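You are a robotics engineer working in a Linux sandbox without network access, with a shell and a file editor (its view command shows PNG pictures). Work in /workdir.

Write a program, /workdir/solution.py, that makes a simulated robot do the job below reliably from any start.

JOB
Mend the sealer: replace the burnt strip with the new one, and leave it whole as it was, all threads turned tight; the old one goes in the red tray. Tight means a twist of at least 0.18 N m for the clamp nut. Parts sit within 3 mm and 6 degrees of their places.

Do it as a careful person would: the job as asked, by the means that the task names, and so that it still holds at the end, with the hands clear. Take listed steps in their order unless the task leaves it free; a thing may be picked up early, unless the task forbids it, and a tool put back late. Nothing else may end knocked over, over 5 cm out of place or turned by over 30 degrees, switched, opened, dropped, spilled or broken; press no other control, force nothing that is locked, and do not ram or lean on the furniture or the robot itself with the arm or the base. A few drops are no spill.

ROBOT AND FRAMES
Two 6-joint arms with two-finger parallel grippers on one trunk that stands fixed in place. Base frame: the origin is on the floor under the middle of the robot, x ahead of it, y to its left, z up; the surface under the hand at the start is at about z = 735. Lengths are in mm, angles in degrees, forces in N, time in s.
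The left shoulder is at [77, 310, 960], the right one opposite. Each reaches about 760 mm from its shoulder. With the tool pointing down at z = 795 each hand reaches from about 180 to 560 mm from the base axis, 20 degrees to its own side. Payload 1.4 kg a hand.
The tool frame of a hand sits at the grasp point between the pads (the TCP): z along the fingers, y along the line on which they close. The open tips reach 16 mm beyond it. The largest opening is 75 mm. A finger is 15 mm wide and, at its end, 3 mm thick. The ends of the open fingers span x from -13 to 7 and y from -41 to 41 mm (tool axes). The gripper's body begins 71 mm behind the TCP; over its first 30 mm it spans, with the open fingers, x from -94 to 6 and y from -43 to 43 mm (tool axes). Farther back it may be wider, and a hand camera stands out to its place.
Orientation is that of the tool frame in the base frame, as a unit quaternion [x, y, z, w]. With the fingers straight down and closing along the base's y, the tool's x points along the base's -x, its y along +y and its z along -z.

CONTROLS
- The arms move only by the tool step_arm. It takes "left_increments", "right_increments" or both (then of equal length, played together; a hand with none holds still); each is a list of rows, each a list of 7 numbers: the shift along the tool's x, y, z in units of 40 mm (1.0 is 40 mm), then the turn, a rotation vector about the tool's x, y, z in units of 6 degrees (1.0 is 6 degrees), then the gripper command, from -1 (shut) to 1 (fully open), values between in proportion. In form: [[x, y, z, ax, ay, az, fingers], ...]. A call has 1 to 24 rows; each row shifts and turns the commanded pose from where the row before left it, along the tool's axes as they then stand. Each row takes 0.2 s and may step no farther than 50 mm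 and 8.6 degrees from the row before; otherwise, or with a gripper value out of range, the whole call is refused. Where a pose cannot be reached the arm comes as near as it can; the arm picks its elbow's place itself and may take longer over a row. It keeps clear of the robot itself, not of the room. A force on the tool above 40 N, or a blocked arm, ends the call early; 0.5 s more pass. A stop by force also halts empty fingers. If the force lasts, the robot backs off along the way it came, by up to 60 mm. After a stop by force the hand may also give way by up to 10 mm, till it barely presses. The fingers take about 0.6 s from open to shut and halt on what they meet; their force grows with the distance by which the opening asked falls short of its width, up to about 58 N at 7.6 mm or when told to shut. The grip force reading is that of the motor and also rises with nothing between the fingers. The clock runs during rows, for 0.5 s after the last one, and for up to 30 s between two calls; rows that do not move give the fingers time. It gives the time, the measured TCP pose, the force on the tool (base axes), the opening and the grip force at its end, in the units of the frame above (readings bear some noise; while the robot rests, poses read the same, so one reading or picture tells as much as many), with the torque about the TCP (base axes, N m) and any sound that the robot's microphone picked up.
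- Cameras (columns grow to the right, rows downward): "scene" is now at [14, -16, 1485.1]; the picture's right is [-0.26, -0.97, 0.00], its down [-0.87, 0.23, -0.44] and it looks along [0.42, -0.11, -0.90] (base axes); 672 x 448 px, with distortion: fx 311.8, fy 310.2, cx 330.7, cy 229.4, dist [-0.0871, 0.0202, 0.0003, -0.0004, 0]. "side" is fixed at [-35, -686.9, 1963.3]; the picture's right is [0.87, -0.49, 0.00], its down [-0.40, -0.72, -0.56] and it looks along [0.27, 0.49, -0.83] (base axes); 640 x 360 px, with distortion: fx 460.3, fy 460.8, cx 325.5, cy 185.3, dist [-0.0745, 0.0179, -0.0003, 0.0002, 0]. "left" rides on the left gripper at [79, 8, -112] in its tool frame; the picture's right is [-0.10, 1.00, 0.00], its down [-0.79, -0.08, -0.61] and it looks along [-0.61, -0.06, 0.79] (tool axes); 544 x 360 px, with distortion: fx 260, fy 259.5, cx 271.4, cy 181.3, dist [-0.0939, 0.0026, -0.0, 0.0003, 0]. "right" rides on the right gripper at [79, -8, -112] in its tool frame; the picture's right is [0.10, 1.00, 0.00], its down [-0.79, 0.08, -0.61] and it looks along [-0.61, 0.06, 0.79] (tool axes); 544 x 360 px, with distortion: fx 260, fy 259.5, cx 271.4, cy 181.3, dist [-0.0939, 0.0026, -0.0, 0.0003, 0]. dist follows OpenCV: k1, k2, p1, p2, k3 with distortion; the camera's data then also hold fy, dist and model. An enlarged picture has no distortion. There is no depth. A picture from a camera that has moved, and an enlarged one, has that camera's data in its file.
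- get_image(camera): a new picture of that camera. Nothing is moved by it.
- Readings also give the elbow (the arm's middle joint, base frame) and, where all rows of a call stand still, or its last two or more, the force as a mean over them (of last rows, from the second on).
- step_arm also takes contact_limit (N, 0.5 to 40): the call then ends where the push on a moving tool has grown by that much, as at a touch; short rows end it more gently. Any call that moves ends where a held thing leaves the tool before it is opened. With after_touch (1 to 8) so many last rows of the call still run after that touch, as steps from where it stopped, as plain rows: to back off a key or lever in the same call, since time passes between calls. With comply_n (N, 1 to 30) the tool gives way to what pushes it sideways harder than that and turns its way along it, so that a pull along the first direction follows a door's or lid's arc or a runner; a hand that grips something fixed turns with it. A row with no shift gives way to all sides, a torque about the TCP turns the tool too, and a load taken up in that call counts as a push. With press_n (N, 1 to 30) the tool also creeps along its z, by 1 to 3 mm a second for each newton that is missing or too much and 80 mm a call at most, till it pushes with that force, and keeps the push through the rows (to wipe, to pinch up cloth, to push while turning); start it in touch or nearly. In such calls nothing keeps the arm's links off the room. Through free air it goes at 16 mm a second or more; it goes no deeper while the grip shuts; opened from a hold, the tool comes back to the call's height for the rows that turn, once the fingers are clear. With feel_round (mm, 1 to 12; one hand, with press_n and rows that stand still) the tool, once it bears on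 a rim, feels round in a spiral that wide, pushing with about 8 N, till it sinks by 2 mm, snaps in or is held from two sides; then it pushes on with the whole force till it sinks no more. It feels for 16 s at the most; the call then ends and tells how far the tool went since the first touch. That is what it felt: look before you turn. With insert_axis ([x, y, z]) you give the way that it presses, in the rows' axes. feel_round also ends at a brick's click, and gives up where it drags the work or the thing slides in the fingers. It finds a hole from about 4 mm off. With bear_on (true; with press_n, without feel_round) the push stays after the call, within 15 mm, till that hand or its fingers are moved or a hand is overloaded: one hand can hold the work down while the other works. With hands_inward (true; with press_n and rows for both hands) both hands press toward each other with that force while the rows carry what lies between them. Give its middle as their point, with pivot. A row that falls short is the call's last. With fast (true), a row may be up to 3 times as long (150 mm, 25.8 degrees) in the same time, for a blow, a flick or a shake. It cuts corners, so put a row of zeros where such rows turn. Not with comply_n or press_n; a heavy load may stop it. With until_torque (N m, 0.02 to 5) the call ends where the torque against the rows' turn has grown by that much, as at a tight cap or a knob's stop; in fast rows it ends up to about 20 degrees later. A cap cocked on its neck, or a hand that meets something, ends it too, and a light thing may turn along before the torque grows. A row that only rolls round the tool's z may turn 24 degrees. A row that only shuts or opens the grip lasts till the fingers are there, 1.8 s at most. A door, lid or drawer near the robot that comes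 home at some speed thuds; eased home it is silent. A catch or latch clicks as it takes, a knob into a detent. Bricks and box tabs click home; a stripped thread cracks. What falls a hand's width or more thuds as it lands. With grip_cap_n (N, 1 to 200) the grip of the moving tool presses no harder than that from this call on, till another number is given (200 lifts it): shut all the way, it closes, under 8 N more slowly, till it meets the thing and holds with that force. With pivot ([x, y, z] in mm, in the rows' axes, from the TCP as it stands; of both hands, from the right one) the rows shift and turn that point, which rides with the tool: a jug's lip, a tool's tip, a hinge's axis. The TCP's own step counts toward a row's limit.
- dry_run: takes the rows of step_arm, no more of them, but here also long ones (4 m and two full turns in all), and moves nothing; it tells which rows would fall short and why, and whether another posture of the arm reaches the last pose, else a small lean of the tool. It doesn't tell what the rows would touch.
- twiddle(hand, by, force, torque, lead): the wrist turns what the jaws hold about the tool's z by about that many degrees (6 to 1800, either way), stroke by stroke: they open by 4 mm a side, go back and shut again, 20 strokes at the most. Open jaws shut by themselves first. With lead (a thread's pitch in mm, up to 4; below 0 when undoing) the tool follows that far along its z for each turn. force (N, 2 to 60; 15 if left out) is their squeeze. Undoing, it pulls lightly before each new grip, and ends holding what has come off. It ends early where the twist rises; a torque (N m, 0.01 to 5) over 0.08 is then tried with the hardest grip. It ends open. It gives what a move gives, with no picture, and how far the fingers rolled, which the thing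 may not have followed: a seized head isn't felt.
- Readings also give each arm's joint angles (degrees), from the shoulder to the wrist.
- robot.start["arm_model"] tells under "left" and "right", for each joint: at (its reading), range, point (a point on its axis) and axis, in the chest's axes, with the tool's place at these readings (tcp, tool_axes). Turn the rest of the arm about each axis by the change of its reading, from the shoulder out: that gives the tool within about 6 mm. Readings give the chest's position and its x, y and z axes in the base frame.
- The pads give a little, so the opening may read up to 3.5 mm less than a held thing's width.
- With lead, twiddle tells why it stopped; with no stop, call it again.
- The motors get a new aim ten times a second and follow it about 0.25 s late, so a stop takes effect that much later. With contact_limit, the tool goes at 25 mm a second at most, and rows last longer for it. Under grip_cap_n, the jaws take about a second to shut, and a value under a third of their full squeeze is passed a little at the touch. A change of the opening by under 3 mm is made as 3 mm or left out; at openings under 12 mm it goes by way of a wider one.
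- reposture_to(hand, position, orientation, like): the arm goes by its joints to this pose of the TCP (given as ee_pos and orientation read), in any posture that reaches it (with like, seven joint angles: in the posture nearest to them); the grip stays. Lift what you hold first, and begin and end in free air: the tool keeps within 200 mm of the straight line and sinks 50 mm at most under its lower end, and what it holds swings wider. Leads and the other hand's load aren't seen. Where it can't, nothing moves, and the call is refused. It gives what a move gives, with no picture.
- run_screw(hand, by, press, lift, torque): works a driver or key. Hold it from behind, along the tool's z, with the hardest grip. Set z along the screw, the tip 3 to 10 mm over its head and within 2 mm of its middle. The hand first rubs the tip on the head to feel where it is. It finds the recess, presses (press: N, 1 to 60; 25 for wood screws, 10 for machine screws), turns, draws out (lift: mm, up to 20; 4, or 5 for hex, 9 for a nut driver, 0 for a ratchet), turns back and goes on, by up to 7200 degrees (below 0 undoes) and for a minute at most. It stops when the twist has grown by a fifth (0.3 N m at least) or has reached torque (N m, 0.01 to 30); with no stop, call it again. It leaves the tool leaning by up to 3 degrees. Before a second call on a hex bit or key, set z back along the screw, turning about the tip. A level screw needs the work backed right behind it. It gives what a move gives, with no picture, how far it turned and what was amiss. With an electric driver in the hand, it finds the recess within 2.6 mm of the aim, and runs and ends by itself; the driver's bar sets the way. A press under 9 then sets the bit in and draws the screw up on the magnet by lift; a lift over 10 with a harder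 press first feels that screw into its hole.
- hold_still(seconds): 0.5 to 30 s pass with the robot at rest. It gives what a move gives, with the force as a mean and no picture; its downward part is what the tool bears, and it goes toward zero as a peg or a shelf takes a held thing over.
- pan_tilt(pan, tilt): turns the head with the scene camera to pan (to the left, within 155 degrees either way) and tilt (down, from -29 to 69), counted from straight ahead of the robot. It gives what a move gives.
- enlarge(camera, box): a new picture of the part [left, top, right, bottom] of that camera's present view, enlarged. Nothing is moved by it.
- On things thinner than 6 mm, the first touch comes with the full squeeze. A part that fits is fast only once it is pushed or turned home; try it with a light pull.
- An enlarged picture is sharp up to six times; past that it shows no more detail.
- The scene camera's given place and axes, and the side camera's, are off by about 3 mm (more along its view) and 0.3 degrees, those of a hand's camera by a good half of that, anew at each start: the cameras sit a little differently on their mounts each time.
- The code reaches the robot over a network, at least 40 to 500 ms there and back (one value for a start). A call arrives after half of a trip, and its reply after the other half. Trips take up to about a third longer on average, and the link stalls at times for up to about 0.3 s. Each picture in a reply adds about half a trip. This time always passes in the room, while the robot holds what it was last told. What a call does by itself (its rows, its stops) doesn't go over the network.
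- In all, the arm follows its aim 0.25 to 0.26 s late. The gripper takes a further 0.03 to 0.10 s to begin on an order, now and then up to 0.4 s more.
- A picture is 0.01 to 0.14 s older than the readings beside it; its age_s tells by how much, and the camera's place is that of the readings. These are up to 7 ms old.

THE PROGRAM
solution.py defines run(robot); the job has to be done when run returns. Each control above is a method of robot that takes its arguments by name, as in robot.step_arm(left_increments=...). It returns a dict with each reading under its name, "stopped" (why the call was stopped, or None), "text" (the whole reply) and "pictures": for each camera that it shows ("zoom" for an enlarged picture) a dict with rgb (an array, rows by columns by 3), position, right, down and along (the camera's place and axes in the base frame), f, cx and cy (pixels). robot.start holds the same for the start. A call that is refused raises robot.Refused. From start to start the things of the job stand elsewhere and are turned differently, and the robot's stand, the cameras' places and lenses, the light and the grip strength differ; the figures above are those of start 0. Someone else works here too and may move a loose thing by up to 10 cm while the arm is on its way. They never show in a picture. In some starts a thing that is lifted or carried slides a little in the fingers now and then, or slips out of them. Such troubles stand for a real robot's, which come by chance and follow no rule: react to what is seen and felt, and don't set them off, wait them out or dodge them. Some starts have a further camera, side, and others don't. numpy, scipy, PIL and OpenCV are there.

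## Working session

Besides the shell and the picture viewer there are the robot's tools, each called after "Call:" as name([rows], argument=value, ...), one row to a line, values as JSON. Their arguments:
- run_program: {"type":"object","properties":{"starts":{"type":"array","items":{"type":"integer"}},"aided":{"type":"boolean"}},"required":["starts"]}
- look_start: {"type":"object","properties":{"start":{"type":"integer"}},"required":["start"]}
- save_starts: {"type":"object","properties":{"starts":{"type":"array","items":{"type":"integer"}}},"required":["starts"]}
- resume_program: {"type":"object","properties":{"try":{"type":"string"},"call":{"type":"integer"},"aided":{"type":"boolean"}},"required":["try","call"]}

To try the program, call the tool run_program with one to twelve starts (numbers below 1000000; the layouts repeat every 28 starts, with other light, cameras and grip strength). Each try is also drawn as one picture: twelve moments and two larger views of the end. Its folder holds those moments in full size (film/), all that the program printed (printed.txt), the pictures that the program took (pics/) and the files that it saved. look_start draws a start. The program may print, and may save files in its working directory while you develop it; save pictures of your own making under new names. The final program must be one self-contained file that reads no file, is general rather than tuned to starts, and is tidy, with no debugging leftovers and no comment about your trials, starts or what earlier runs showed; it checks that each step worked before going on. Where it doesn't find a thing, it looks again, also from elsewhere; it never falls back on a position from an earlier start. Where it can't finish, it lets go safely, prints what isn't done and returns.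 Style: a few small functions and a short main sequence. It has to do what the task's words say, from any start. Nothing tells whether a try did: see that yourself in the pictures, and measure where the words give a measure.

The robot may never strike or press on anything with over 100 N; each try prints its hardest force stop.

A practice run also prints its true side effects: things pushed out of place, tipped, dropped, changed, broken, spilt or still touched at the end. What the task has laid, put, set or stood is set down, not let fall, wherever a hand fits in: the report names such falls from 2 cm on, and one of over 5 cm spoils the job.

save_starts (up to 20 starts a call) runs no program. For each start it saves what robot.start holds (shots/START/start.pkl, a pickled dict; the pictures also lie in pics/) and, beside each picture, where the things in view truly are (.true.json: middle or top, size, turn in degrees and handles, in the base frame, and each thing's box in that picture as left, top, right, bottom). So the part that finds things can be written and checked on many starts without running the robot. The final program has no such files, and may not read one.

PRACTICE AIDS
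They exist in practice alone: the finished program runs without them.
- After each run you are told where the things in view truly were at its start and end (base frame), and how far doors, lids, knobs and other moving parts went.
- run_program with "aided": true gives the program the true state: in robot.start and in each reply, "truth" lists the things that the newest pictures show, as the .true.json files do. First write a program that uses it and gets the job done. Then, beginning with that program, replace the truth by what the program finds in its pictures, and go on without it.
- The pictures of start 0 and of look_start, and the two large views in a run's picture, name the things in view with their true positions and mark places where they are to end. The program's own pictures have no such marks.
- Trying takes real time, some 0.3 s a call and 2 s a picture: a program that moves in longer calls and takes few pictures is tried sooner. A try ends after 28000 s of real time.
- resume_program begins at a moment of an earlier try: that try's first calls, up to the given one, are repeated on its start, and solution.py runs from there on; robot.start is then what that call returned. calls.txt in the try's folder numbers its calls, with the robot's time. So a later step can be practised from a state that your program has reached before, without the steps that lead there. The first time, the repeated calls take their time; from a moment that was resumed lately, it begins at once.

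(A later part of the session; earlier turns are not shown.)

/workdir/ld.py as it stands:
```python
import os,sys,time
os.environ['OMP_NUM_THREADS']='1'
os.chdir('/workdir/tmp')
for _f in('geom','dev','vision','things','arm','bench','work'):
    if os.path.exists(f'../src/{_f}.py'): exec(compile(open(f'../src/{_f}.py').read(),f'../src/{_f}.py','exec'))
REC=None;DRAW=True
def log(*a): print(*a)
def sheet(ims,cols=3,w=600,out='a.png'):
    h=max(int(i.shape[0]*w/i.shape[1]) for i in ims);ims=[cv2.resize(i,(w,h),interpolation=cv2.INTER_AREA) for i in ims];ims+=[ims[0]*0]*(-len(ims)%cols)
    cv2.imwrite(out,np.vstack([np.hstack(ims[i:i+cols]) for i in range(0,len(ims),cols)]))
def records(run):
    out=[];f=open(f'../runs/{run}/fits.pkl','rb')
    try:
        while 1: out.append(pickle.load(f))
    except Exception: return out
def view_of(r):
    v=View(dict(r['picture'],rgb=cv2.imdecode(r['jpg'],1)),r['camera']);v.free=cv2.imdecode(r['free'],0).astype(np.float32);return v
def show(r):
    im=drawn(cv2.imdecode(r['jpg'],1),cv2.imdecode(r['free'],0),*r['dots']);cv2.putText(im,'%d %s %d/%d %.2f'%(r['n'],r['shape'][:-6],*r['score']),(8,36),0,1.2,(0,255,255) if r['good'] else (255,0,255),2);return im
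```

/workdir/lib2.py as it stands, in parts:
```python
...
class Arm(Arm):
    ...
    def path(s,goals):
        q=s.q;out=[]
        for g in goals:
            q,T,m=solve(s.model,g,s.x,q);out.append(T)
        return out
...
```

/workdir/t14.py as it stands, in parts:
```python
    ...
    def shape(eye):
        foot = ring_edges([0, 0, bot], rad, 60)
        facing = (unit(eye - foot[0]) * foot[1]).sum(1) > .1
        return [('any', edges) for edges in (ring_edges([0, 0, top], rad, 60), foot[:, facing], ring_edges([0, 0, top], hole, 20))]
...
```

```bash
cd /workdir && sed -n 900,1372p solution.py
```

```text
        room = self.room(apply(raised(hand, 6), gripper(part.gape)), part)
        if room < 3:
            return -90
        ease = min(15, 5 * (room - 4), *(arm.solve(raised(hand, z))[1] - 5 for z in (0, HOVER)))
        return ease * (1 - abs(yaw_of(hand)) / 1000 + arm.sign * hand[1, 3] / 2000)

    def picks(self, part, place):
        """Each arm and way round in which a part can be gripped at a place."""
        return [(arm, way) for arm in self.arms for way in part.turned(place) if self.ease(arm, part, way) > 3]

    def route(self, part, start, goal):
        """The ease, arm, start and goal of the best way to move a part, never end for end."""
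        routes, goal = [], part.tipped(goal, roll_of(start))
        for arm in self.arms:
            picks, puts = ([(self.ease(arm, part, place), place) for place in part.turned(end)]
                           for end in (start, goal))
            reach = sum(ease > 0 for ease, _ in picks + puts) / len(picks)
            routes += [((min(a, b) + .1 * max(a, b)) * reach if min(a, b) > 0 else -1, arm, pick, put)
                       for (a, pick), (b, put) in itertools.product(picks, puts)
                       if part.round or abs(yaw_of(pick) - yaw_of(put)) < 110]
        ease, arm, pick, put = max(routes, key=lambda route: route[0], default=(-1, None, start, goal))
        return ease, arm, pick, part.tipped(put, roll_of(pick) - roll_of(put))

    def free_places(self, part, yaws=range(50, 131, 10)):
        """Places on the mat with room for a part, the handiest first."""
        grid = itertools.product(range(-180, 81, 10), range(-380, 381, 20), [0] if part.round else yaws)
        for x, y, yaw in sorted(grid, key=lambda spot: norm(np.subtract(spot, part.park) * [1, 1, 5])):
            points = apply(at(x, y, MAT, yaw), part.points)
            if (outside(points[:, :2], MAT_LOW, MAT_HIGH).max() < 0 and
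                    self.room(apply(self.sealer, points), part) > 28):
                yield self.sealer @ at(x, y, MAT, yaw)

    def onward(self, part, place, goal):
        """How easily the usual grip takes a part up at a place, and on to a goal if there is one."""
        chosen, (part.slant, part.grip) = (part.slant, part.grip), (SLANTS[0], part.grips[0])
        ease = self.route(part, place, place if goal is None else goal)[0]
        part.slant, part.grip = chosen
        return ease

    def plan(self, part, goal):
        """Chooses a grip and a route, and tells whether that ends at the goal.

        It ends at a free place if there is no goal, or if the usual grip doesn't get there in one go.
        For a part that a hand keeps failing to see, other grips come first, since they give other views."""
        choices = [(part.slant, part.grip) for part.slant, part.grip in itertools.product(part.slants, part.grips)
                   if self.picks(part, part.pose)]
        first = part.unseen // 2 % max(1, len(choices))
        for part.slant, part.grip in choices[first:] + choices[:first]:
            if part.usual() and goal is not None:
                route = self.route(part, part.pose, goal)
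                if route[0] > 0:
                    return *route[1:], True
            for least, aim in (8, goal), (0, goal), (0, None):
                for place in self.free_places(part):
                    route = self.route(part, part.pose, place)
                    if route[0] > least and self.onward(part, place, aim) > least:
                        return *route[1:], goal is None
        raise Failed(f'there is no getting at the {part.name}')

    def paths(self, arm, goal):
        """Paths to a pose, each as low as it may be and drawn closer to the shoulder than the last.

        Each comes with how much it lacks in room and in reach."""
        start, points = arm.hand(), gripper(max(arm.gape, arm.opening))
        if arm.part:
            points = np.vstack([points, apply(arm.hold, arm.part.points)])
        room = lambda way: 99 if self.sealer is None else min(self.room(apply(T, points), arm.part) for T in way[1:])
        for reach in 999, 440, 400, 360, 320:
            for floor in min(start[2, 3], goal[2, 3]) + np.arange(0, 200, 12):
                way = [raised(arm.drawn_in(T, reach), max(0, floor - T[2, 3])) for T in line(start, goal)]
                if room(way) > 15:
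                    break
            rise, fall = (line(a, b)[1:] * int(norm(gap(a, b)) > 1) for a, b in ((start, way[0]), (way[-1], goal)))
            path = [start] + rise + way[0 if rise else 1:] + fall
            yield max(0, 3 - room(path)) + max(0, 3 - arm.margin(path[1:])), path

    def travel(self, arm, goal):
        """Moves a hand to a pose along a path that keeps it and its part clear."""
        paths = []
        for lack, path in self.paths(arm, goal):
            paths.append((lack, path))
            if not lack:
                break
        path = min(paths, key=lambda pair: round(pair[0]))[1]
        stopped = arm.follow(path[1:])
        if stopped and (stopped != 'out of reach' or arm.miss(goal) > 20):
            reached = np.argmin([norm(gap(T, arm.hand())) for T in path])
            arm.follow(path[reached::-1][:4])
            raise Mishap(f'the {arm.side} arm was stopped on its way: {stopped}')

    def rest(self, arm):
        if not arm.resting():
            self.travel(arm, arm.home)

    def orient(self, arm):
        """Has a hand look at the sealer, if need be from a little higher."""
        if not arm.calibrate(self.sealer):
            arm.go(raised(arm.hand(), 25), pace=10)
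            if not arm.calibrate(self.sealer):
                arm.forget()
                raise Mishap(f'the {arm.side} hand did not see the sealer')

    def engage(self, arm):
        """Takes the other arm out of the way, and lets this one get its bearings."""
        self.rest(self.arms[arm is self.arms[0]])
        for x, y, z, yaw in LOOKOUTS:
            if not arm.oriented:
                self.travel(arm, self.sealer @ at(x, arm.sign * y, z, arm.sign * yaw))
                arm.calibrate(self.sealer)
        if not arm.oriented:
            raise Mishap(f'the {arm.side} hand did not see the sealer')


# ---------------------------------------------------------------- the work

GRIP, FIRM = 30, 200   # N, for carrying and for turning nuts
TIGHT = .3             # N m; well over what is asked, since the wrist's friction is read with it
THREAD = 6             # mm of stud that a nut runs down, at 1 mm a turn


def pick(bench, arm, part):
    """Takes a part, undoing it first if it is a nut on its stud, and lifts it."""
    bench.engage(arm)
    arm.gape = part.gape
    stations = [(HOVER, 0 if part.round else 25), (15, 0)]
    bench.travel(arm, part.hand(part.pose, *stations[0]))
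    for station in stations:
        arm.settle(part.hand(part.pose, *station), 2)
        expected = part.pose
        if part.seated:
            bench.orient(arm)
        elif station is stations[0] or part.usual():
            bench.inspect(arm, part)
        else:
            bench.locate(arm, part)  # in a tight spot, little of it may show from so close
        if norm(gap(part.pose, expected)) > 15 or bench.ease(arm, part, part.pose) < -5:
            raise Mishap(f'the {part.name} has been moved')
        if part.seated and part.threaded:
            unscrew(bench, arm, part)
            break
    else:
        arm.settle(part.hand(part.pose))
        grasp(arm, part)
    part.pose, part.seated = None, False
    if not lifts(arm, HOVER):
        raise Mishap(f'the {part.name} is stuck')
    arm.watch()


def grasp(arm, part):
    hold = part.held(part.pose)
    arm.squeeze(FIRM if part.threaded else GRIP)
    if abs(arm.opening - np.ptp(apply(hold, part.points)[:, 1])) > 4.2:
        part.pose = None
        raise Mishap(f'the fingers missed the {part.name}')
    arm.part, arm.hold = part, hold


def release(arm):
    part = arm.part
    arm.relax()
    arm.open(part.gape)
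    arm.go(raised(arm.hand(), 30), pace=12)
    arm.go(arm.hand() @ at(-15 * (not part.round), 0, HOVER - 30), pace=12)


def strokes(bench, arm, nut):
    """The hand's pose on a nut by its yaw and the nut's height, and the yaws that a stroke spans."""
    hand = lambda yaw, height: nut.hand(bench.sealer @ nut.seat @ at(yaw=yaw), height)
    yaws = [yaw for yaw in range(-105, 106, 5) if bench.ease(arm, nut, bench.sealer @ nut.seat @ at(yaw=yaw)) > 3]
    run = max(np.split(yaws, np.flatnonzero(np.diff(yaws) > 5) + 1), key=len)
    if len(run) < 7:
        raise Failed(f'there is no room to turn the {nut.name}')
    spare = max(0, run[-1] - run[0] - 180) / 2
    return hand, run[0] + spare, run[-1] - spare


def regrip(bench, arm, nut, hand):
    """Lifts the open hand off a nut, turns it to a new pose, and takes hold there."""
    turn = line(*(raised(T, hand[2, 3] + 14 - T[2, 3]) for T in (arm.hand(), hand)))
    arm.follow(turn[:1] * 2 + turn[::-2][::-1], fast=True)
    bench.orient(arm)
    arm.settle(hand, 1.5, 4)
    grasp(arm, nut)


def unscrew(bench, arm, nut):
    """Turns a nut stroke by stroke until it comes along at a light pull."""
    hand, first, last = strokes(bench, arm, nut)
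    for yaw in last, first:
        bench.travel(arm, hand(yaw, 35))
        bench.orient(arm)
    height = max(0, gap(nut.pose, bench.sealer @ nut.seat)[2])
    for _ in range(int(720 * THREAD / (last - first))):
        regrip(bench, arm, nut, hand(first, height))
        height = min(THREAD, height + (last - first) / 360)
        arm.follow(line(arm.hand(), hand(last, height))[1:], free=False)
        nut.pose = raised(bench.sealer @ nut.seat, height)
        if height > THREAD - 2:
            if lifts(arm, 12):
                return
            arm.go(hand(last, height), free=False)
        arm.open(nut.gape)
    raise Mishap(f'the {nut.name} does not come off')


def lifts(arm, height):
    """Pulls lightly upward, and tells whether the hand followed."""
    start = arm.hand()
    arm.go(raised(start, height), pace=6, free=False)
    return gap(arm.hand(), start)[2] > height / 2


def set_down(bench, arm, place):
    part = arm.part
    bench.travel(arm, raised(place, HOVER) @ inv(arm.hold))
    arm.calibrate(bench.sealer)
    arm.watch()
    arm.go(raised(place, 12) @ inv(arm.hold), pace=12)
    arm.go(raised(place, -4) @ inv(arm.hold), pace=4, free=False)
    part.pose = arm.hand() @ arm.hold
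    release(arm)
    bench.inspect(arm, part)


def discard(bench, arm, place):
    """Lays the held part in the tray, wherever that is by now."""
    part, tray = arm.part, bench.parts['tray']
    inside = inv(upright(tray.pose)) @ place
    for _ in range(3):
        bench.travel(arm, raised(place @ at(-60), 60) @ inv(arm.hold))
        if not bench.locate(arm, tray):
            bench.survey(tray)
        aimed, place = place, upright(tray.pose) @ inside
        if norm(gap(place, aimed)) < 15:
            break
    set_down(bench, arm, place)
    if not bench.in_tray(part):
        raise Mishap(f'the {part.name} is not in the tray')


def find_top(bench, strip):
    """Looks broadside at a strip that lies on edge, which shows the way that its top faces."""
    posts = [upright(strip.pose) @ at(yaw=yaw) @ at(-10, 0, z) for yaw in (70, 110, -70, -110) for z in (60, 90)]
    merit = lambda arm, post: min(bench.room(apply(post, gripper(arm.gape))), arm.solve(post)[1])
    arm, post = max(itertools.product(bench.arms, posts), key=lambda choice: merit(*choice))
    if merit(arm, post) > 10:
        bench.engage(arm)
        bench.travel(arm, post)
        bench.inspect(arm, strip)


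def tipping_route(bench, strip, lying):
    """An arm, start and goal that stand a strip on an edge, leaning past its balance toward upright.

    An overturned one must lean so far that the lower finger needs room beyond the end of the mat."""
    if roll_of(lying) % 180:
        strip.grip, strip.slant, inward = strip.grips[0], tilt(pitch=LEAN), 0
        spots = (place for spot in bench.free_places(strip, range(0, 180, 30)) for place in strip.turned(spot))
    else:
        strip.grip, strip.slant, inward = at(-70, 0, 5), tilt(), 40
        spots = (bench.sealer @ at(x, -MAT_HIGH[1], MAT, yaw) @ at(48)
                 for x in range(80, -40, -15) for yaw in (90, 75, 60, 105))
    picks = bench.picks(strip, lying)
    for spot in spots if picks else []:
        for arm, start in picks:
            for angle in {90: [42], -90: [-42]}.get(roll_of(start), [115, -115]):
                hand = strip.tipped(spot, angle) @ inv(strip.held(start))
                if (min(arm.solve(raised(hand, z))[1] for z in (0, HOVER)) > 8 and
                        bench.room(apply(hand, gripper(20)), strip) > 12 and bench.picks(strip, spot @ at(inward))):
                    return arm, start, strip.tipped(spot, angle)
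    return None


def tip_over(bench, arm, place):
    """Stands the held strip on its edge, and lets it sink from the fingers onto its next face."""
    strip, hand = arm.part, place @ inv(arm.hold)
    bench.travel(arm, raised(hand, HOVER))
    arm.calibrate(bench.sealer)
    arm.go(raised(hand, 12), pace=12)
    arm.follow(line(arm.hand(), raised(hand, -3), 4)[1:], free=False, push=10)
    arm.open(arm.opening + 14)
    arm.go(pose(unit(hand[:3, 2] * [1, 1, 0]) * 28) @ arm.hand(), pace=5, free=False)
    arm.go(raised(arm.hand(), HOVER), pace=12)
    strip.pose = strip.tipped(place, 90 * round(roll_of(place) / 90) - roll_of(place))


def turn_up(bench, strip):
    """Turns a strip that is not upright by one face, or first lays it flat where a hand can do that."""
    route = None if roll_of(strip.pose) % 90 else tipping_route(bench, strip, strip.pose)
    if route and roll_of(strip.pose) % 180:
        find_top(bench, strip)
        route = tipping_route(bench, strip, strip.pose)
    if not route and abs(roll_of(strip.pose)) == 180:
        handy = (spot for spot in bench.free_places(strip)
                 if all(tipping_route(bench, strip, strip.tipped(spot @ at(x), 180)) for x in (-8, 8)))
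        for spot in itertools.islice(handy, 1):
            strip.park = untwist(inv(bench.sealer) @ spot)[[0, 1, 5]]
    arm, strip.pose, place = route or bench.plan(strip, None)[:3]
    pick(bench, arm, strip)
    (tip_over if route else set_down)(bench, arm, place)


def lower(arm, place, height, **options):
    """Lowers the held part to a height over a place. Returns how high its holes then are."""
    arm.go(raised(place, height) @ inv(arm.hold), free=False, **options)
    return heights(arm, place)


def heights(arm, place):
    arm.watch()
    holes = arm.part.holes(inv(place) @ arm.hand() @ arm.hold)
    return holes[:, 2]


def insert(bench, arm, place):
    """Brings the held part's holes over its pins or studs and lowers it onto them."""
    part = arm.part
    top = (PIN_TOP if part.hole == PIN else STUD_TOP) - part.seat[2, 3]
    bench.travel(arm, raised(place, HOVER) @ inv(arm.hold))
    for _ in range(5):
        for k in range(5):
            bench.orient(arm)
            arm.watch()
            if k > 1 and arm.miss(raised(place, top + 4) @ inv(arm.hold)) < .8:
                break
            arm.settle(raised(place, top + (4 if k else 12)) @ inv(arm.hold), .6, 4)
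        depth = lower(arm, place, top - 7, pace=2)
        for radius in 2, 3.5:
            if depth.max() > top - 2.5:
                wiggle(arm, raised(place, depth.mean()), radius)
                depth = heights(arm, place)
        if depth.max() < top - 2.5 and (part.threaded or lower(arm, place, -4, pace=3).max() < 3.5):
            return
        arm.go(raised(place, top + 12) @ inv(arm.hold), pace=5, free=False)
    raise Mishap(f'the {part.name} does not go on')


def wiggle(arm, place, radius):
    """Slides the held part in a growing spiral under a light push, swinging it if it is long."""
    s = np.linspace(0, 1, 45)[1:] ** .6
    swing = np.degrees(radius / arm.part.hole) * .6 if arm.part.hole else 0
    path = [at(radius * r * np.cos(20 * r), radius * r * np.sin(20 * r), 0, swing * r * np.sin(47 * r)) for r in s]
    arm.follow([place @ T @ inv(arm.hold) for T in path + [np.eye(4)]], free=False, push=6)


def tighten(bench, arm, nut):
    """Turns a nut that sits on the tip of its stud down, stroke by stroke, until it is tight."""
    hand, last, first = strokes(bench, arm, nut)
    yaw, turns = lambda: yaw_of(inv(bench.sealer) @ arm.hand()), 0
    while turns < 2 * THREAD:
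        start, height = yaw(), max(0, THREAD - turns)
        stopped = arm.follow(line(hand(start, height), hand(last, height))[1:], free=False, push=3,
                             until_torque=TIGHT)
        turns += max(start - yaw(), 30) / 360
        if stopped:
            arm.go(hand(yaw() - 6, 0), free=False)
            if arm.moment[2] > TIGHT:
                if turns < THREAD - 1.5:
                    raise Mishap(f'the {nut.name} jams on its thread')
                return
        arm.relax()
        arm.open(nut.gape)
        regrip(bench, arm, nut, hand(first, max(0, THREAD - turns)))
    raise Mishap(f'the {nut.name} does not get tight')


def fasten(bench, arm, place):
    part = arm.part
    insert(bench, arm, place)
    part.pose = place
    if part.threaded:
        tighten(bench, arm, part)
    release(arm)
    bench.inspect(arm, part)
    if not part.seated:
        raise Mishap(f'the {part.name} is not in its place')


def let_go(bench, arm):
    """Lets go of whatever a hand holds: on the mat if it lifts freely, else where it sticks."""
    arm.relax()
    part = arm.part
    if part is None or arm.opening < EMPTY:
        arm.open(max(arm.opening, 42))
        arm.go(raised(arm.hand(), 30), pace=12)
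        return
    over_seat = norm(gap(arm.hand() @ arm.hold, bench.sealer @ part.seat)[:3]) < 25
    if not lifts(arm, 16) and over_seat:
        part.pose = arm.hand() @ arm.hold
        release(arm)
        return
    bench.engage(arm)
    places = (place for spot in bench.free_places(part) for place in part.turned(spot)
              if bench.ease(arm, part, place) > 3 and abs(yaw_of(place) - yaw_of(arm.hand())) < 110)
    place = next(places, None)
    if place is None:
        raise Failed(f'there is no room for the {part.name}')
    part.pose = part.tipped(place, roll_of(part.slant @ arm.hold))
    bench.travel(arm, part.hand(part.pose, HOVER))
    arm.go(part.hand(part.pose, -3), pace=5, free=False)
    release(arm)


def advance(bench, part, where):
    """Takes a part one stage toward the mat, the tray or its seat. Tells whether it has arrived."""
    if part.pose is None:
        bench.survey(part)
    if where == 'seat' and roll_of(part.pose):
        turn_up(bench, part)
        return False
    if where == 'tray' and bench.in_tray(part) and not bench.picks(part, part.pose):
        return True
    goal, finish = {'mat': (None, set_down), 'seat': (bench.sealer @ part.seat, fasten),
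                    'tray': (raised(upright(bench.parts['tray'].pose), TRAY_FLOOR), discard)}[where]
    arm, part.pose, place, final = bench.plan(part, goal)
    pick(bench, arm, part)
    (finish if final else set_down)(bench, arm, place)
    return final


def move(bench, name, where):
    """Brings a part to where it belongs, freeing the hands and trying again after any mishap."""
    part, busy = bench.parts[name], []
    for _ in range(15):
        try:
            while busy:
                let_go(bench, busy[0])
                bench.rest(busy.pop(0))
            if advance(bench, part, where):
                return
        except Mishap as mishap:
            part.seated, part.upset = False, True
            busy = [arm for arm in bench.arms if arm.part or not arm.resting()]
    raise Failed(f'the {name} could not be brought to its place')


def take_stock(bench):
    """Finds the sealer, the new strip on its rests, and the tray."""
    strip = bench.parts['new strip']
    bench.survey(strip)
    bench.parts['left rest'].pose, bench.parts['right rest'].pose = strip.pose @ at(50), strip.pose @ at(-50)
    strip.pose = raised(strip.pose, 8)
    bench.survey(bench.parts['tray'])


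def leave(bench):
    """Frees both hands and takes them clear of the work."""
    for arm in bench.arms:
        try:
            if arm.gape == 0:
                let_go(bench, arm)
            bench.rest(arm)
        except (Mishap, Failed, bench.robot.Refused) as trouble:
            print(f'The {arm.side} hand is not back at rest: {trouble}.')


STEPS = [('right nut', 'mat'), ('left nut', 'mat'), ('left collar', 'mat'), ('right collar', 'mat'),
         ('cover', 'mat'), ('burnt strip', 'tray'), ('new strip', 'seat'), ('cover', 'seat'),
         ('right collar', 'seat'), ('left collar', 'seat'), ('left nut', 'seat'), ('right nut', 'seat')]


def run(robot):
    bench, steps = Bench(robot), list(STEPS)
    try:
        take_stock(bench)
        while steps:
            move(bench, *steps[0])
            steps.pop(0)
    except (Mishap, Failed, robot.Refused) as trouble:
        print(f'Stopped: {trouble}. Not done:', ', '.join(f'{name} to {where}' for name, where in steps))
    finally:
        leave(bench)
```

```bash
cd /workdir && cp solution.py final_058.py; cat summ.sh
```

```text
for d in runs/$1_start*; do s=${d##*start}; echo "== $s  wiggles $(grep -c wiggle $d/log.txt) twist $(grep twist $d/log.txt | tr -d '[' | tr ']' ' ' | awk '{printf "%s ",$6}') BAD $(grep BAD $d/log.txt | awk '{printf "%s:%s ", substr($1,2), substr($4,1,4)}' | cut -c1-120)"; grep -E 'MISHAP|FAILED|CRASH|SOUND|INSERTED.* [1-9]$' $d/log.txt | cut -c1-130;  grep STOP $d/log.txt | grep -v 'torque grew' | cut -c1-130; done
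```

Call:
run_program(starts=[4005,4034,4063,4092,4122,4151,4180,4210,4242,4272,4303,4336], aided=false)

```text
start 4005: the program ran to its end; ended at 1211 s after 737 calls; force stops 0; side effects: none; picture: runs/058_start4005/film.png
truly, at the start (base frame, mm): new strip middle [260.0, -220.0, 759.0], turned -90.0 degrees; strip cover middle [395.0, 50.0, 811.0], turned -90.0 degrees; clamp collar middle [395.0, 170.0, 813.0], turned -90.0 degrees; clamp collar middle [395.0, -70.0, 813.0], turned -90.0 degrees; clamp nut middle [395.0, 170.0, 826.0], turned -90.0 degrees; clamp nut middle [395.0, -70.0, 826.0], turned -90.0 degrees; red tray top [365.0, 380.0, 750.0], turned -90.0 degrees; bag sealer middle [412.0, 50.0, 810.0], turned -90.0 degrees; green work board middle [345.0, 50.0, 744.0], turned -90.0 degrees; scrap tray middle [365.0, 380.0, 759.0], turned -90.0 degrees; sealer leaflet middle [627.0, -7.0, 868.0], turned -90.0 degrees
truly, at the end (base frame, mm): new strip middle [395.0, 51.0, 809.0], turned -90.0 degrees; strip cover middle [395.0, 51.0, 811.0], turned -90.0 degrees; clamp collar middle [395.0, 170.0, 813.0], turned -90.0 degrees; clamp collar middle [394.0, -70.0, 813.0], turned -90.0 degrees; clamp nut middle [395.0, 170.0, 826.0], turned -17.0 degrees; clamp nut middle [395.0, -70.0, 826.0], turned -168.0 degrees; burnt strip middle [364.0, 381.0, 755.0], turned 1.0 degrees; red tray top [365.0, 380.0, 750.0], turned -90.0 degrees; scrap tray middle [365.0, 380.0, 759.0], turned -90.0 degrees

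start 4034: the program ran to its end; ended at 1253 s after 787 calls; force stops 0; side effects: none; picture: runs/058_start4034/film.png
truly, at the start (base frame, mm): new strip middle [360.0, -320.0, 759.0], turned -90.0 degrees; strip cover middle [495.0, -50.0, 811.0], turned -90.0 degrees; clamp collar middle [495.0, 70.0, 813.0], turned -90.0 degrees; clamp collar middle [495.0, -170.0, 813.0], turned -90.0 degrees; clamp nut middle [495.0, 70.0, 826.0], turned -90.0 degrees; clamp nut middle [495.0, -170.0, 826.0], turned -90.0 degrees; red tray top [465.0, 280.0, 750.0], turned -90.0 degrees; scrap tray middle [465.0, 280.0, 759.0], turned -90.0 degrees; green work board middle [445.0, -50.0, 744.0], turned -90.0 degrees; bag sealer middle [512.0, -50.0, 810.0], turned -90.0 degrees
truly, at the end (base frame, mm): new strip middle [496.0, -50.0, 809.0], turned -90.0 degrees; strip cover middle [495.0, -51.0, 811.0], turned -90.0 degrees; clamp collar middle [495.0, 70.0, 813.0], turned -90.0 degrees; clamp collar middle [496.0, -170.0, 813.0], turned -127.0 degrees; clamp nut middle [495.0, 70.0, 826.0], turned -134.0 degrees; clamp nut middle [495.0, -170.0, 826.0], turned -30.0 degrees; burnt strip middle [464.0, 279.0, 755.0], turned 0.0 degrees; red tray top [465.0, 280.0, 750.0], turned -90.0 degrees; scrap tray middle [465.0, 280.0, 759.0], turned -90.0 degrees

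start 4063: the program ran to its end; ended at 1070 s after 716 calls; force stops 0; side effects: none; picture: runs/058_start4063/film.png
truly, at the start (base frame, mm): new strip middle [310.0, -270.0, 759.0], turned -90.0 degrees; strip cover middle [445.0, 0.0, 811.0], turned -90.0 degrees; clamp collar middle [445.0, 120.0, 813.0], turned -90.0 degrees; clamp collar middle [445.0, -120.0, 813.0], turned -90.0 degrees; clamp nut middle [445.0, 120.0, 826.0], turned -90.0 degrees; clamp nut middle [445.0, -120.0, 826.0], turned -90.0 degrees; red tray top [415.0, 330.0, 750.0], turned -90.0 degrees; scrap tray middle [415.0, 330.0, 759.0], turned -90.0 degrees; green work board middle [395.0, 0.0, 744.0], turned -90.0 degrees; bag sealer middle [462.0, 0.0, 810.0], turned -90.0 degrees
truly, at the end (base frame, mm): new strip middle [445.0, 0.0, 809.0], turned -90.0 degrees; strip cover middle [445.0, 1.0, 811.0], turned -90.0 degrees; clamp collar middle [445.0, 120.0, 813.0], turned -90.0 degrees; clamp collar middle [445.0, -120.0, 813.0], turned -93.0 degrees; clamp nut middle [445.0, 120.0, 826.0], turned -5.0 degrees; clamp nut middle [445.0, -120.0, 826.0], turned -33.0 degrees; burnt strip middle [417.0, 330.0, 755.0], turned 0.0 degrees; red tray top [415.0, 330.0, 750.0], turned -90.0 degrees; scrap tray middle [415.0, 330.0, 759.0], turned -90.0 degrees

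start 4092: the program ran to its end; ended at 1643 s after 898 calls; force stops 0; side effects: none; picture: runs/058_start4092/film.png
truly, at the start (base frame, mm): new strip middle [310.0, -420.0, 759.0], turned -90.0 degrees; strip cover middle [445.0, -150.0, 811.0], turned -90.0 degrees; clamp collar middle [445.0, -30.0, 813.0], turned -90.0 degrees; clamp collar middle [445.0, -270.0, 813.0], turned -90.0 degrees; clamp nut middle [445.0, -30.0, 826.0], turned -90.0 degrees; clamp nut middle [445.0, -270.0, 826.0], turned -90.0 degrees; red tray top [415.0, 180.0, 750.0], turned -90.0 degrees; green work board middle [395.0, -150.0, 744.0], turned -90.0 degrees; bag sealer middle [462.0, -150.0, 810.0], turned -90.0 degrees; scrap tray middle [415.0, 180.0, 759.0], turned -90.0 degrees; sealer leaflet middle [670.0, -150.0, 868.0], turned -90.0 degrees
truly, at the end (base frame, mm): new strip middle [445.0, -150.0, 809.0], turned -90.0 degrees; strip cover middle [444.0, -151.0, 811.0], turned -90.0 degrees; clamp collar middle [445.0, -30.0, 813.0], turned -91.0 degrees; clamp collar middle [444.0, -271.0, 813.0], turned 60.0 degrees; clamp nut middle [444.0, -30.0, 826.0], turned -93.0 degrees; clamp nut middle [444.0, -270.0, 826.0], turned -30.0 degrees; burnt strip middle [416.0, 180.0, 755.0], turned 0.0 degrees; red tray top [415.0, 180.0, 750.0], turned -90.0 degrees; scrap tray middle [415.0, 180.0, 759.0], turned -90.0 degrees; green work board middle [395.0, -150.0, 744.0], turned -90.0 degrees; bag sealer middle [461.0, -150.0, 810.0], turned -90.0 degrees

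start 4122: the program ran to its end; ended at 1271 s after 877 calls; force stops 0; side effects: none; picture: runs/058_start4122/film.png
truly, at the start (base frame, mm): new strip middle [360.0, -370.0, 759.0], turned -90.0 degrees; strip cover middle [495.0, -100.0, 811.0], turned -90.0 degrees; clamp collar middle [495.0, 20.0, 813.0], turned -90.0 degrees; clamp collar middle [495.0, -220.0, 813.0], turned -90.0 degrees; clamp nut middle [495.0, 20.0, 826.0], turned -90.0 degrees; clamp nut middle [495.0, -220.0, 826.0], turned -90.0 degrees; red tray top [465.0, 230.0, 750.0], turned -90.0 degrees; scrap tray middle [465.0, 230.0, 759.0], turned -90.0 degrees; green work board middle [445.0, -100.0, 744.0], turned -90.0 degrees; bag sealer middle [512.0, -100.0, 810.0], turned -90.0 degrees
truly, at the end (base frame, mm): new strip middle [495.0, -100.0, 809.0], turned -90.0 degrees; strip cover middle [495.0, -100.0, 811.0], turned -90.0 degrees; clamp collar middle [494.0, 21.0, 813.0], turned -91.0 degrees; clamp collar middle [494.0, -220.0, 813.0], turned -87.0 degrees; clamp nut middle [495.0, 20.0, 826.0], turned -163.0 degrees; clamp nut middle [495.0, -220.0, 826.0], turned -35.0 degrees; burnt strip middle [465.0, 233.0, 755.0], turned 0.0 degrees; red tray top [465.0, 230.0, 750.0], turned -90.0 degrees; scrap tray middle [465.0, 230.0, 759.0], turned -90.0 degrees

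start 4151: the program ran to its end; ended at 1243 s after 802 calls; force stops 0; side effects: none; picture: runs/058_start4151/film.png
truly, at the start (base frame, mm): new strip middle [260.0, -420.0, 759.0], turned -90.0 degrees; strip cover middle [395.0, -150.0, 811.0], turned -90.0 degrees; clamp collar middle [395.0, -30.0, 813.0], turned -90.0 degrees; clamp collar middle [395.0, -270.0, 813.0], turned -90.0 degrees; clamp nut middle [395.0, -30.0, 826.0], turned -90.0 degrees; clamp nut middle [395.0, -270.0, 826.0], turned -90.0 degrees; red tray top [365.0, 180.0, 750.0], turned -90.0 degrees; bag sealer middle [412.0, -150.0, 810.0], turned -90.0 degrees; green work board middle [345.0, -150.0, 744.0], turned -90.0 degrees; scrap tray middle [365.0, 180.0, 759.0], turned -90.0 degrees; sealer leaflet middle [620.0, -150.0, 868.0], turned -90.0 degrees
truly, at the end (base frame, mm): new strip middle [395.0, -150.0, 809.0], turned -90.0 degrees; strip cover middle [395.0, -151.0, 811.0], turned -90.0 degrees; clamp collar middle [395.0, -31.0, 813.0], turned -90.0 degrees; clamp collar middle [396.0, -270.0, 813.0], turned -90.0 degrees; clamp nut middle [395.0, -30.0, 826.0], turned -64.0 degrees; clamp nut middle [395.0, -270.0, 826.0], turned -25.0 degrees; burnt strip middle [367.0, 179.0, 755.0], turned 0.0 degrees; red tray top [365.0, 180.0, 750.0], turned -90.0 degrees; scrap tray middle [365.0, 180.0, 759.0], turned -90.0 degrees; bag sealer middle [412.0, -150.0, 810.0], turned -90.0 degrees; green work board middle [345.0, -150.0, 744.0], turned -90.0 degrees

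start 4180: the program ran to its end; ended at 1135 s after 753 calls; force stops 0; side effects: none; picture: runs/058_start4180/film.png
truly, at the start (base frame, mm): new strip middle [360.0, -270.0, 759.0], turned -90.0 degrees; strip cover middle [495.0, 0.0, 811.0], turned -90.0 degrees; clamp collar middle [495.0, 120.0, 813.0], turned -90.0 degrees; clamp collar middle [495.0, -120.0, 813.0], turned -90.0 degrees; clamp nut middle [495.0, 120.0, 826.0], turned -90.0 degrees; clamp nut middle [495.0, -120.0, 826.0], turned -90.0 degrees; red tray top [465.0, 330.0, 750.0], turned -90.0 degrees; green work board middle [445.0, 0.0, 744.0], turned -90.0 degrees; bag sealer middle [512.0, 0.0, 810.0], turned -90.0 degrees; scrap tray middle [465.0, 330.0, 759.0], turned -90.0 degrees
truly, at the end (base frame, mm): new strip middle [495.0, 0.0, 809.0], turned -90.0 degrees; strip cover middle [495.0, 1.0, 811.0], turned -90.0 degrees; clamp collar middle [496.0, 120.0, 813.0], turned -90.0 degrees; clamp collar middle [495.0, -120.0, 813.0], turned -89.0 degrees; clamp nut middle [495.0, 120.0, 826.0], turned -15.0 degrees; clamp nut middle [495.0, -120.0, 826.0], turned 149.0 degrees; burnt strip middle [462.0, 331.0, 755.0], turned 0.0 degrees; red tray top [465.0, 330.0, 750.0], turned -90.0 degrees; scrap tray middle [465.0, 330.0, 759.0], turned -90.0 degrees

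start 4210: the program ran to its end; ended at 1045 s after 742 calls; force stops 0; side effects: none; picture: runs/058_start4210/film.png
truly, at the start (base frame, mm): new strip middle [310.0, -320.0, 759.0], turned -90.0 degrees; strip cover middle [445.0, -50.0, 811.0], turned -90.0 degrees; clamp collar middle [445.0, 70.0, 813.0], turned -90.0 degrees; clamp collar middle [445.0, -170.0, 813.0], turned -90.0 degrees; clamp nut middle [445.0, 70.0, 826.0], turned -90.0 degrees; clamp nut middle [445.0, -170.0, 826.0], turned -90.0 degrees; red tray top [415.0, 280.0, 750.0], turned -90.0 degrees; scrap tray middle [415.0, 280.0, 759.0], turned -90.0 degrees
truly, at the end (base frame, mm): new strip middle [445.0, -51.0, 809.0], turned -90.0 degrees; strip cover middle [446.0, -50.0, 811.0], turned -90.0 degrees; clamp collar middle [445.0, 70.0, 813.0], turned -90.0 degrees; clamp collar middle [444.0, -171.0, 813.0], turned -91.0 degrees; clamp nut middle [445.0, 70.0, 826.0], turned -65.0 degrees; clamp nut middle [445.0, -170.0, 826.0], turned -33.0 degrees; burnt strip middle [415.0, 281.0, 755.0], turned 0.0 degrees; red tray top [415.0, 280.0, 750.0], turned -90.0 degrees; scrap tray middle [415.0, 280.0, 759.0], turned -90.0 degrees

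start 4242: the program ran to its end; ended at 1097 s after 767 calls; force stops 0; side effects: none; picture: runs/058_start4242/film.png
truly, at the start (base frame, mm): new strip middle [260.0, -420.0, 759.0], turned -90.0 degrees; strip cover middle [395.0, -150.0, 811.0], turned -90.0 degrees; clamp collar middle [395.0, -30.0, 813.0], turned -90.0 degrees; clamp collar middle [395.0, -270.0, 813.0], turned -90.0 degrees; clamp nut middle [395.0, -30.0, 826.0], turned -90.0 degrees; clamp nut middle [395.0, -270.0, 826.0], turned -90.0 degrees; red tray top [365.0, 180.0, 750.0], turned -90.0 degrees; scrap tray middle [365.0, 180.0, 759.0], turned -90.0 degrees; bag sealer middle [412.0, -150.0, 810.0], turned -90.0 degrees; green work board middle [345.0, -150.0, 744.0], turned -90.0 degrees; sealer leaflet middle [620.0, -150.0, 868.0], turned -90.0 degrees
truly, at the end (base frame, mm): new strip middle [395.0, -150.0, 809.0], turned -90.0 degrees; strip cover middle [395.0, -151.0, 811.0], turned -90.0 degrees; clamp collar middle [395.0, -31.0, 813.0], turned -89.0 degrees; clamp collar middle [395.0, -270.0, 813.0], turned -90.0 degrees; clamp nut middle [395.0, -30.0, 826.0], turned -62.0 degrees; clamp nut middle [395.0, -270.0, 826.0], turned -30.0 degrees; burnt strip middle [363.0, 181.0, 755.0], turned 0.0 degrees; red tray top [365.0, 180.0, 750.0], turned -90.0 degrees; scrap tray middle [365.0, 180.0, 759.0], turned -90.0 degrees; bag sealer middle [412.0, -150.0, 810.0], turned -90.0 degrees; green work board middle [345.0, -150.0, 744.0], turned -90.0 degrees

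start 4272: the program ran to its end; ended at 1474 s after 822 calls; force stops 0; side effects: none; picture: runs/058_start4272/film.png
truly, at the start (base frame, mm): new strip middle [360.0, -320.0, 759.0], turned -90.0 degrees; strip cover middle [495.0, -50.0, 811.0], turned -90.0 degrees; clamp collar middle [495.0, 70.0, 813.0], turned -90.0 degrees; clamp collar middle [495.0, -170.0, 813.0], turned -90.0 degrees; clamp nut middle [495.0, 70.0, 826.0], turned -90.0 degrees; clamp nut middle [495.0, -170.0, 826.0], turned -90.0 degrees; red tray top [465.0, 280.0, 750.0], turned -90.0 degrees; scrap tray middle [465.0, 280.0, 759.0], turned -90.0 degrees; green work board middle [445.0, -50.0, 744.0], turned -90.0 degrees; bag sealer middle [512.0, -50.0, 810.0], turned -90.0 degrees
truly, at the end (base frame, mm): new strip middle [494.0, -50.0, 809.0], turned -90.0 degrees; strip cover middle [494.0, -51.0, 811.0], turned -90.0 degrees; clamp collar middle [494.0, 69.0, 813.0], turned 53.0 degrees; clamp collar middle [495.0, -170.0, 813.0], turned -88.0 degrees; clamp nut middle [494.0, 70.0, 826.0], turned -93.0 degrees; clamp nut middle [494.0, -170.0, 826.0], turned -31.0 degrees; burnt strip middle [467.0, 280.0, 755.0], turned 0.0 degrees; red tray top [465.0, 280.0, 750.0], turned -90.0 degrees; scrap tray middle [465.0, 280.0, 759.0], turned -90.0 degrees

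start 4303: the program ran to its end; ended at 1287 s after 819 calls; force stops 0; side effects: none; picture: runs/058_start4303/film.png
truly, at the start (base frame, mm): new strip middle [360.0, -270.0, 759.0], turned -90.0 degrees; strip cover middle [495.0, 0.0, 811.0], turned -90.0 degrees; clamp collar middle [495.0, 120.0, 813.0], turned -90.0 degrees; clamp collar middle [495.0, -120.0, 813.0], turned -90.0 degrees; clamp nut middle [495.0, 120.0, 826.0], turned -90.0 degrees; clamp nut middle [495.0, -120.0, 826.0], turned -90.0 degrees; red tray top [465.0, 330.0, 750.0], turned -90.0 degrees; scrap tray middle [465.0, 330.0, 759.0], turned -90.0 degrees
truly, at the end (base frame, mm): new strip middle [495.0, 0.0, 809.0], turned -90.0 degrees; strip cover middle [495.0, 0.0, 811.0], turned -90.0 degrees; clamp collar middle [496.0, 120.0, 813.0], turned -90.0 degrees; clamp collar middle [495.0, -119.0, 813.0], turned -89.0 degrees; clamp nut middle [495.0, 120.0, 826.0], turned 179.0 degrees; clamp nut middle [495.0, -120.0, 826.0], turned -67.0 degrees; burnt strip middle [465.0, 331.0, 755.0], turned 0.0 degrees; red tray top [465.0, 330.0, 750.0], turned -90.0 degrees; scrap tray middle [465.0, 330.0, 759.0], turned -90.0 degrees

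start 4336: the program ran to its end; ended at 1161 s after 792 calls; force stops 0; side effects: none; picture: runs/058_start4336/film.png
truly, at the start (base frame, mm): new strip middle [310.0, -320.0, 759.0], turned -90.0 degrees; strip cover middle [445.0, -50.0, 811.0], turned -90.0 degrees; clamp collar middle [445.0, 70.0, 813.0], turned -90.0 degrees; clamp collar middle [445.0, -170.0, 813.0], turned -90.0 degrees; clamp nut middle [445.0, 70.0, 826.0], turned -90.0 degrees; clamp nut middle [445.0, -170.0, 826.0], turned -90.0 degrees; red tray top [415.0, 280.0, 750.0], turned -90.0 degrees; scrap tray middle [415.0, 280.0, 759.0], turned -90.0 degrees; bag sealer middle [462.0, -50.0, 810.0], turned -90.0 degrees; green work board middle [395.0, -50.0, 744.0], turned -90.0 degrees; sealer leaflet middle [670.0, -50.0, 868.0], turned -90.0 degrees
truly, at the end (base frame, mm): new strip middle [445.0, -51.0, 809.0], turned -90.0 degrees; strip cover middle [444.0, -51.0, 811.0], turned -90.0 degrees; clamp collar middle [444.0, 70.0, 813.0], turned -90.0 degrees; clamp collar middle [445.0, -170.0, 813.0], turned -89.0 degrees; clamp nut middle [445.0, 70.0, 826.0], turned -59.0 degrees; clamp nut middle [445.0, -170.0, 826.0], turned -32.0 degrees; burnt strip middle [416.0, 280.0, 755.0], turned 0.0 degrees; red tray top [415.0, 280.0, 750.0], turned -90.0 degrees; scrap tray middle [415.0, 280.0, 759.0], turned -90.0 degrees
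```

```bash
cd /workdir && cmp solution.py final_058.py && echo same; ls runs/058_start4005; for d in runs/058_start*; do echo "== $d: printed $(wc -c < $d/printed.txt) bytes"; cat $d/printed.txt | head -5; done; head -20 runs/058_start4005/calls.txt; tail -8 runs/058_start4005/calls.txt
```

```text
same
calls.txt
film
film.png
pics
printed.txt
solution.py
== runs/058_start4005: printed 0 bytes
== runs/058_start4034: printed 0 bytes
== runs/058_start4063: printed 0 bytes
== runs/058_start4092: printed 0 bytes
== runs/058_start4122: printed 0 bytes
== runs/058_start4151: printed 0 bytes
== runs/058_start4180: printed 0 bytes
== runs/058_start4210: printed 0 bytes
== runs/058_start4242: printed 0 bytes
== runs/058_start4272: printed 0 bytes
== runs/058_start4303: printed 0 bytes
== runs/058_start4336: printed 0 bytes
1 3.3 s step_arm
2 4.7 s step_arm
3 6.1 s pan_tilt
4 6.3 s get_image
5 7.4 s enlarge
6 9.9 s pan_tilt
7 10.1 s get_image
8 10.6 s enlarge
9 16.9 s step_arm
10 17.1 s get_image
11 19.4 s step_arm
12 19.6 s get_image
13 23.5 s step_arm
14 23.8 s get_image
15 29.3 s step_arm
16 29.6 s get_image
17 31.1 s step_arm
18 31.3 s get_image
19 32.6 s step_arm
20 34.2 s step_arm
730 1201.2 s step_arm
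731 1202.1 s step_arm
732 1203.2 s step_arm
733 1204.6 s step_arm
734 1205.7 s step_arm
735 1205.9 s get_image
736 1206.6 s enlarge
737 1211.1 s step_arm
```

View /workdir/runs/058_start4092/film.png

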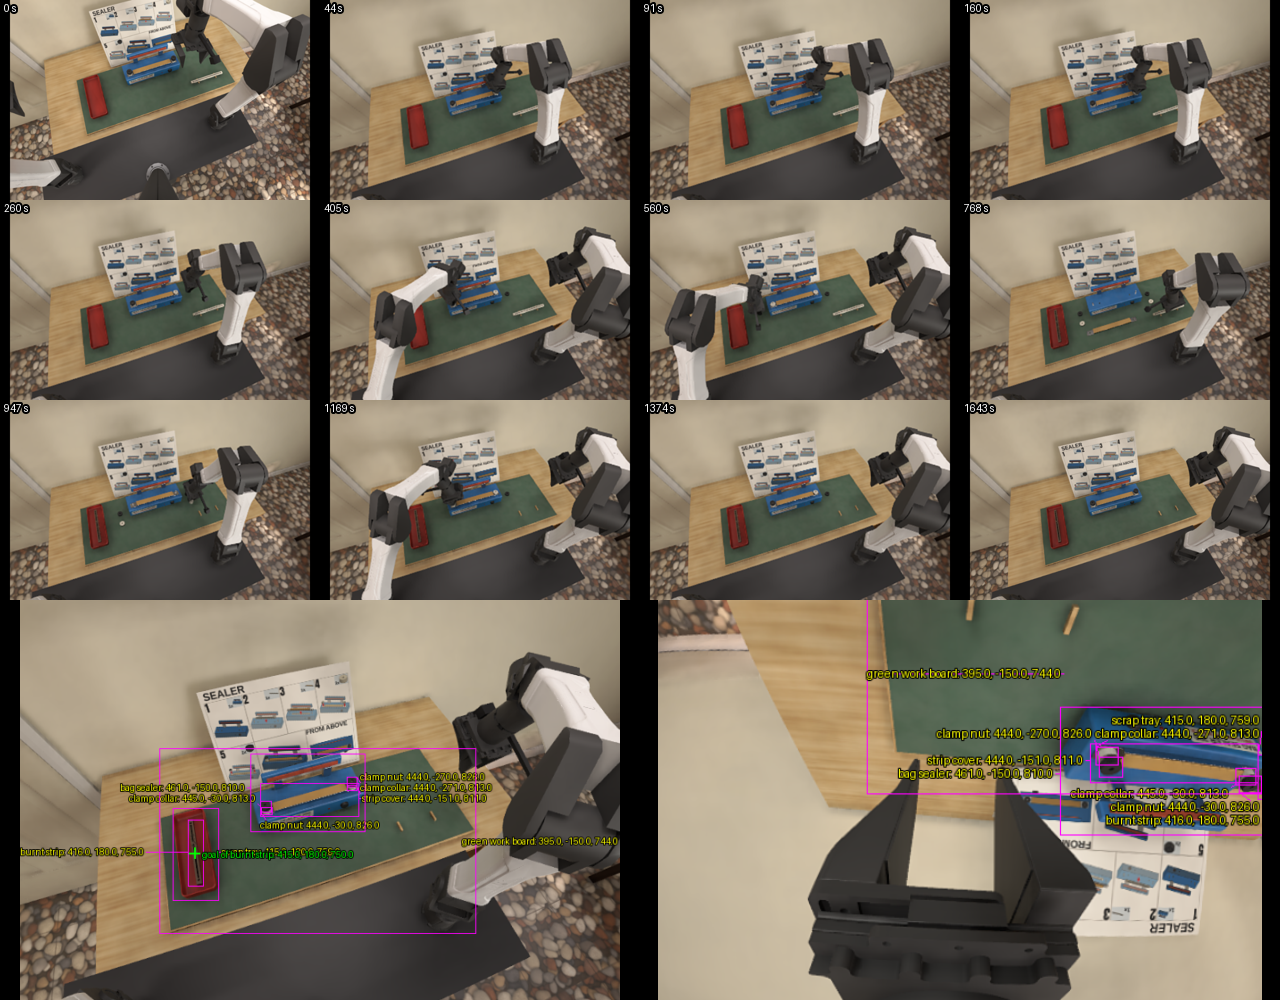

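```bash
cd /workdir && for d in runs/058_start*; do echo "== ${d##*start}: pan_tilt at calls: $(grep pan_tilt $d/calls.txt | awk '{printf "%s(%ss) ", $1, $2}')"; done; ls runs/058_start4092/pics | head; ls runs/058_start4092/pics | wc -l; cat v.py
```

```text
== 4005: pan_tilt at calls: 3(6.1s) 6(9.9s) 
== 4034: pan_tilt at calls: 3(6.2s) 6(9.8s) 
== 4063: pan_tilt at calls: 3(5.6s) 6(8.8s) 
== 4092: pan_tilt at calls: 3(6.2s) 6(11.0s) 
== 4122: pan_tilt at calls: 3(6.6s) 6(10.1s) 
== 4151: pan_tilt at calls: 3(5.5s) 6(9.3s) 
== 4180: pan_tilt at calls: 3(5.9s) 6(9.1s) 
== 4210: pan_tilt at calls: 3(3.5s) 6(6.5s) 
== 4242: pan_tilt at calls: 3(7.9s) 6(11.2s) 
== 4272: pan_tilt at calls: 3(8.8s) 6(13.2s) 
== 4303: pan_tilt at calls: 3(3.9s) 6(7.6s) 
== 4336: pan_tilt at calls: 3(6.2s) 6(9.5s) 
000_left.json
000_left.png
000_right.json
000_right.png
000_scene.json
000_scene.png
000_side.json
000_side.png
005_scene.json
005_scene.png
476
exec(open('/workdir/ld.py').read())
cols=int(sys.argv[1]);ims=[]
for a in sys.argv[2:]:
    run,ns=a.split(':');R=records(run)
    for n in ns.split(','):
        ims+=[show(r) for r in R if r['n']==int(n)][:1]
sheet(ims,cols,1800//cols if cols>2 else 800)
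```

```bash
cd /workdir && ls runs/058_start4092/pics | sed -n 9,40p | tr '\n' ' '; ls runs/058_start4092/pics | sed 's/[0-9]*_//' | sort | uniq -c; cat runs/058_start4092/pics/005_scene.json | head -c 600; for d in runs/058_start*; do echo "${d##*start} enlarge $(grep -c enlarge $d/calls.txt) get_image $(grep -c get_image $d/calls.txt) pics $(ls $d/pics/*.png | wc -l)"; done
```

```text
005_scene.json 005_scene.png 006_zoom.json 006_zoom.png 008_scene.json 008_scene.png 009_zoom.json 009_zoom.png 012_right.json 012_right.png 014_right.json 014_right.png 017_right.json 017_right.png 020_right.json 020_right.png 022_right.json 022_right.png 031_right.json 031_right.png 039_right.json 039_right.png 048_right.json 048_right.png 057_right.json 057_right.png 066_right.json 066_right.png 075_right.json 075_right.png 084_right.json 084_right.png      64 left.json
     64 left.png
     78 right.json
     78 right.png
      3 scene.json
      3 scene.png
      1 side.json
      1 side.png
     92 zoom.json
     92 zoom.png
{"position": [22.8, -0.0, 1491.9], "right": [-0.0005, -1.0, 0.0], "down": [-0.8487, 0.0004, -0.5289], "along": [0.5289, -0.0003, -0.8487], "f": 339.0, "cx": 330.7, "cy": 229.4, "fy": 337.3, "dist": [-0.0871, 0.0202, 0.0003, -0.0004, 0], "model": "radial", "age_s": 0.035}4005 enlarge 77 get_image 120 pics 201
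4034 enlarge 83 get_image 123 pics 210
4063 enlarge 74 get_image 118 pics 196
4092 enlarge 92 get_image 142 pics 238
4122 enlarge 86 get_image 135 pics 225
4151 enlarge 85 get_image 129 pics 218
4180 enlarge 77 get_image 120 pics 201
4210 enlarge 77 get_image 122 pics 203
4242 enlarge 80 get_image 126 pics 210
4272 enlarge 84 get_image 126 pics 214
4303 enlarge 85 get_image 127 pics 216
4336 enlarge 85 get_image 126 pics 215
```

```bash
cd /workdir && cat > zs.py <<'E'
import sys,glob,cv2,numpy as np,os
s=sys.argv[1]
fs=sorted(glob.glob(f'runs/058_start{s}/pics/*_zoom.png'))[2:]
if len(sys.argv)>2: fs=[f for f in fs if int(sys.argv[2])<=int(os.path.basename(f)[:3])<=int(sys.argv[3])]
cols=11 if len(sys.argv)<3 else 5
w=1870//cols;h=int(w*.7)
S=np.zeros((h*((len(fs)+cols-1)//cols),w*cols,3),np.uint8)
for i,f in enumerate(fs):
    im=cv2.imread(f);k=min(w/im.shape[1],h/im.shape[0]);im=cv2.resize(im,None,fx=k,fy=k,interpolation=cv2.INTER_AREA)[:h,:w]
    y,x=i//cols*h,i%cols*w;S[y:y+im.shape[0],x:x+im.shape[1]]=im
    cv2.putText(S,os.path.basename(f)[:3],(x+2,y+13),0,.45,(0,255,255),1)
cv2.imwrite(f'tmp/z{s}.png',S)
E
for s in 4005 4034 4063 4092 4122 4151 4180 4210 4242 4272 4303 4336; do python3 zs.py $s; done
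```

```text
(no output)
```

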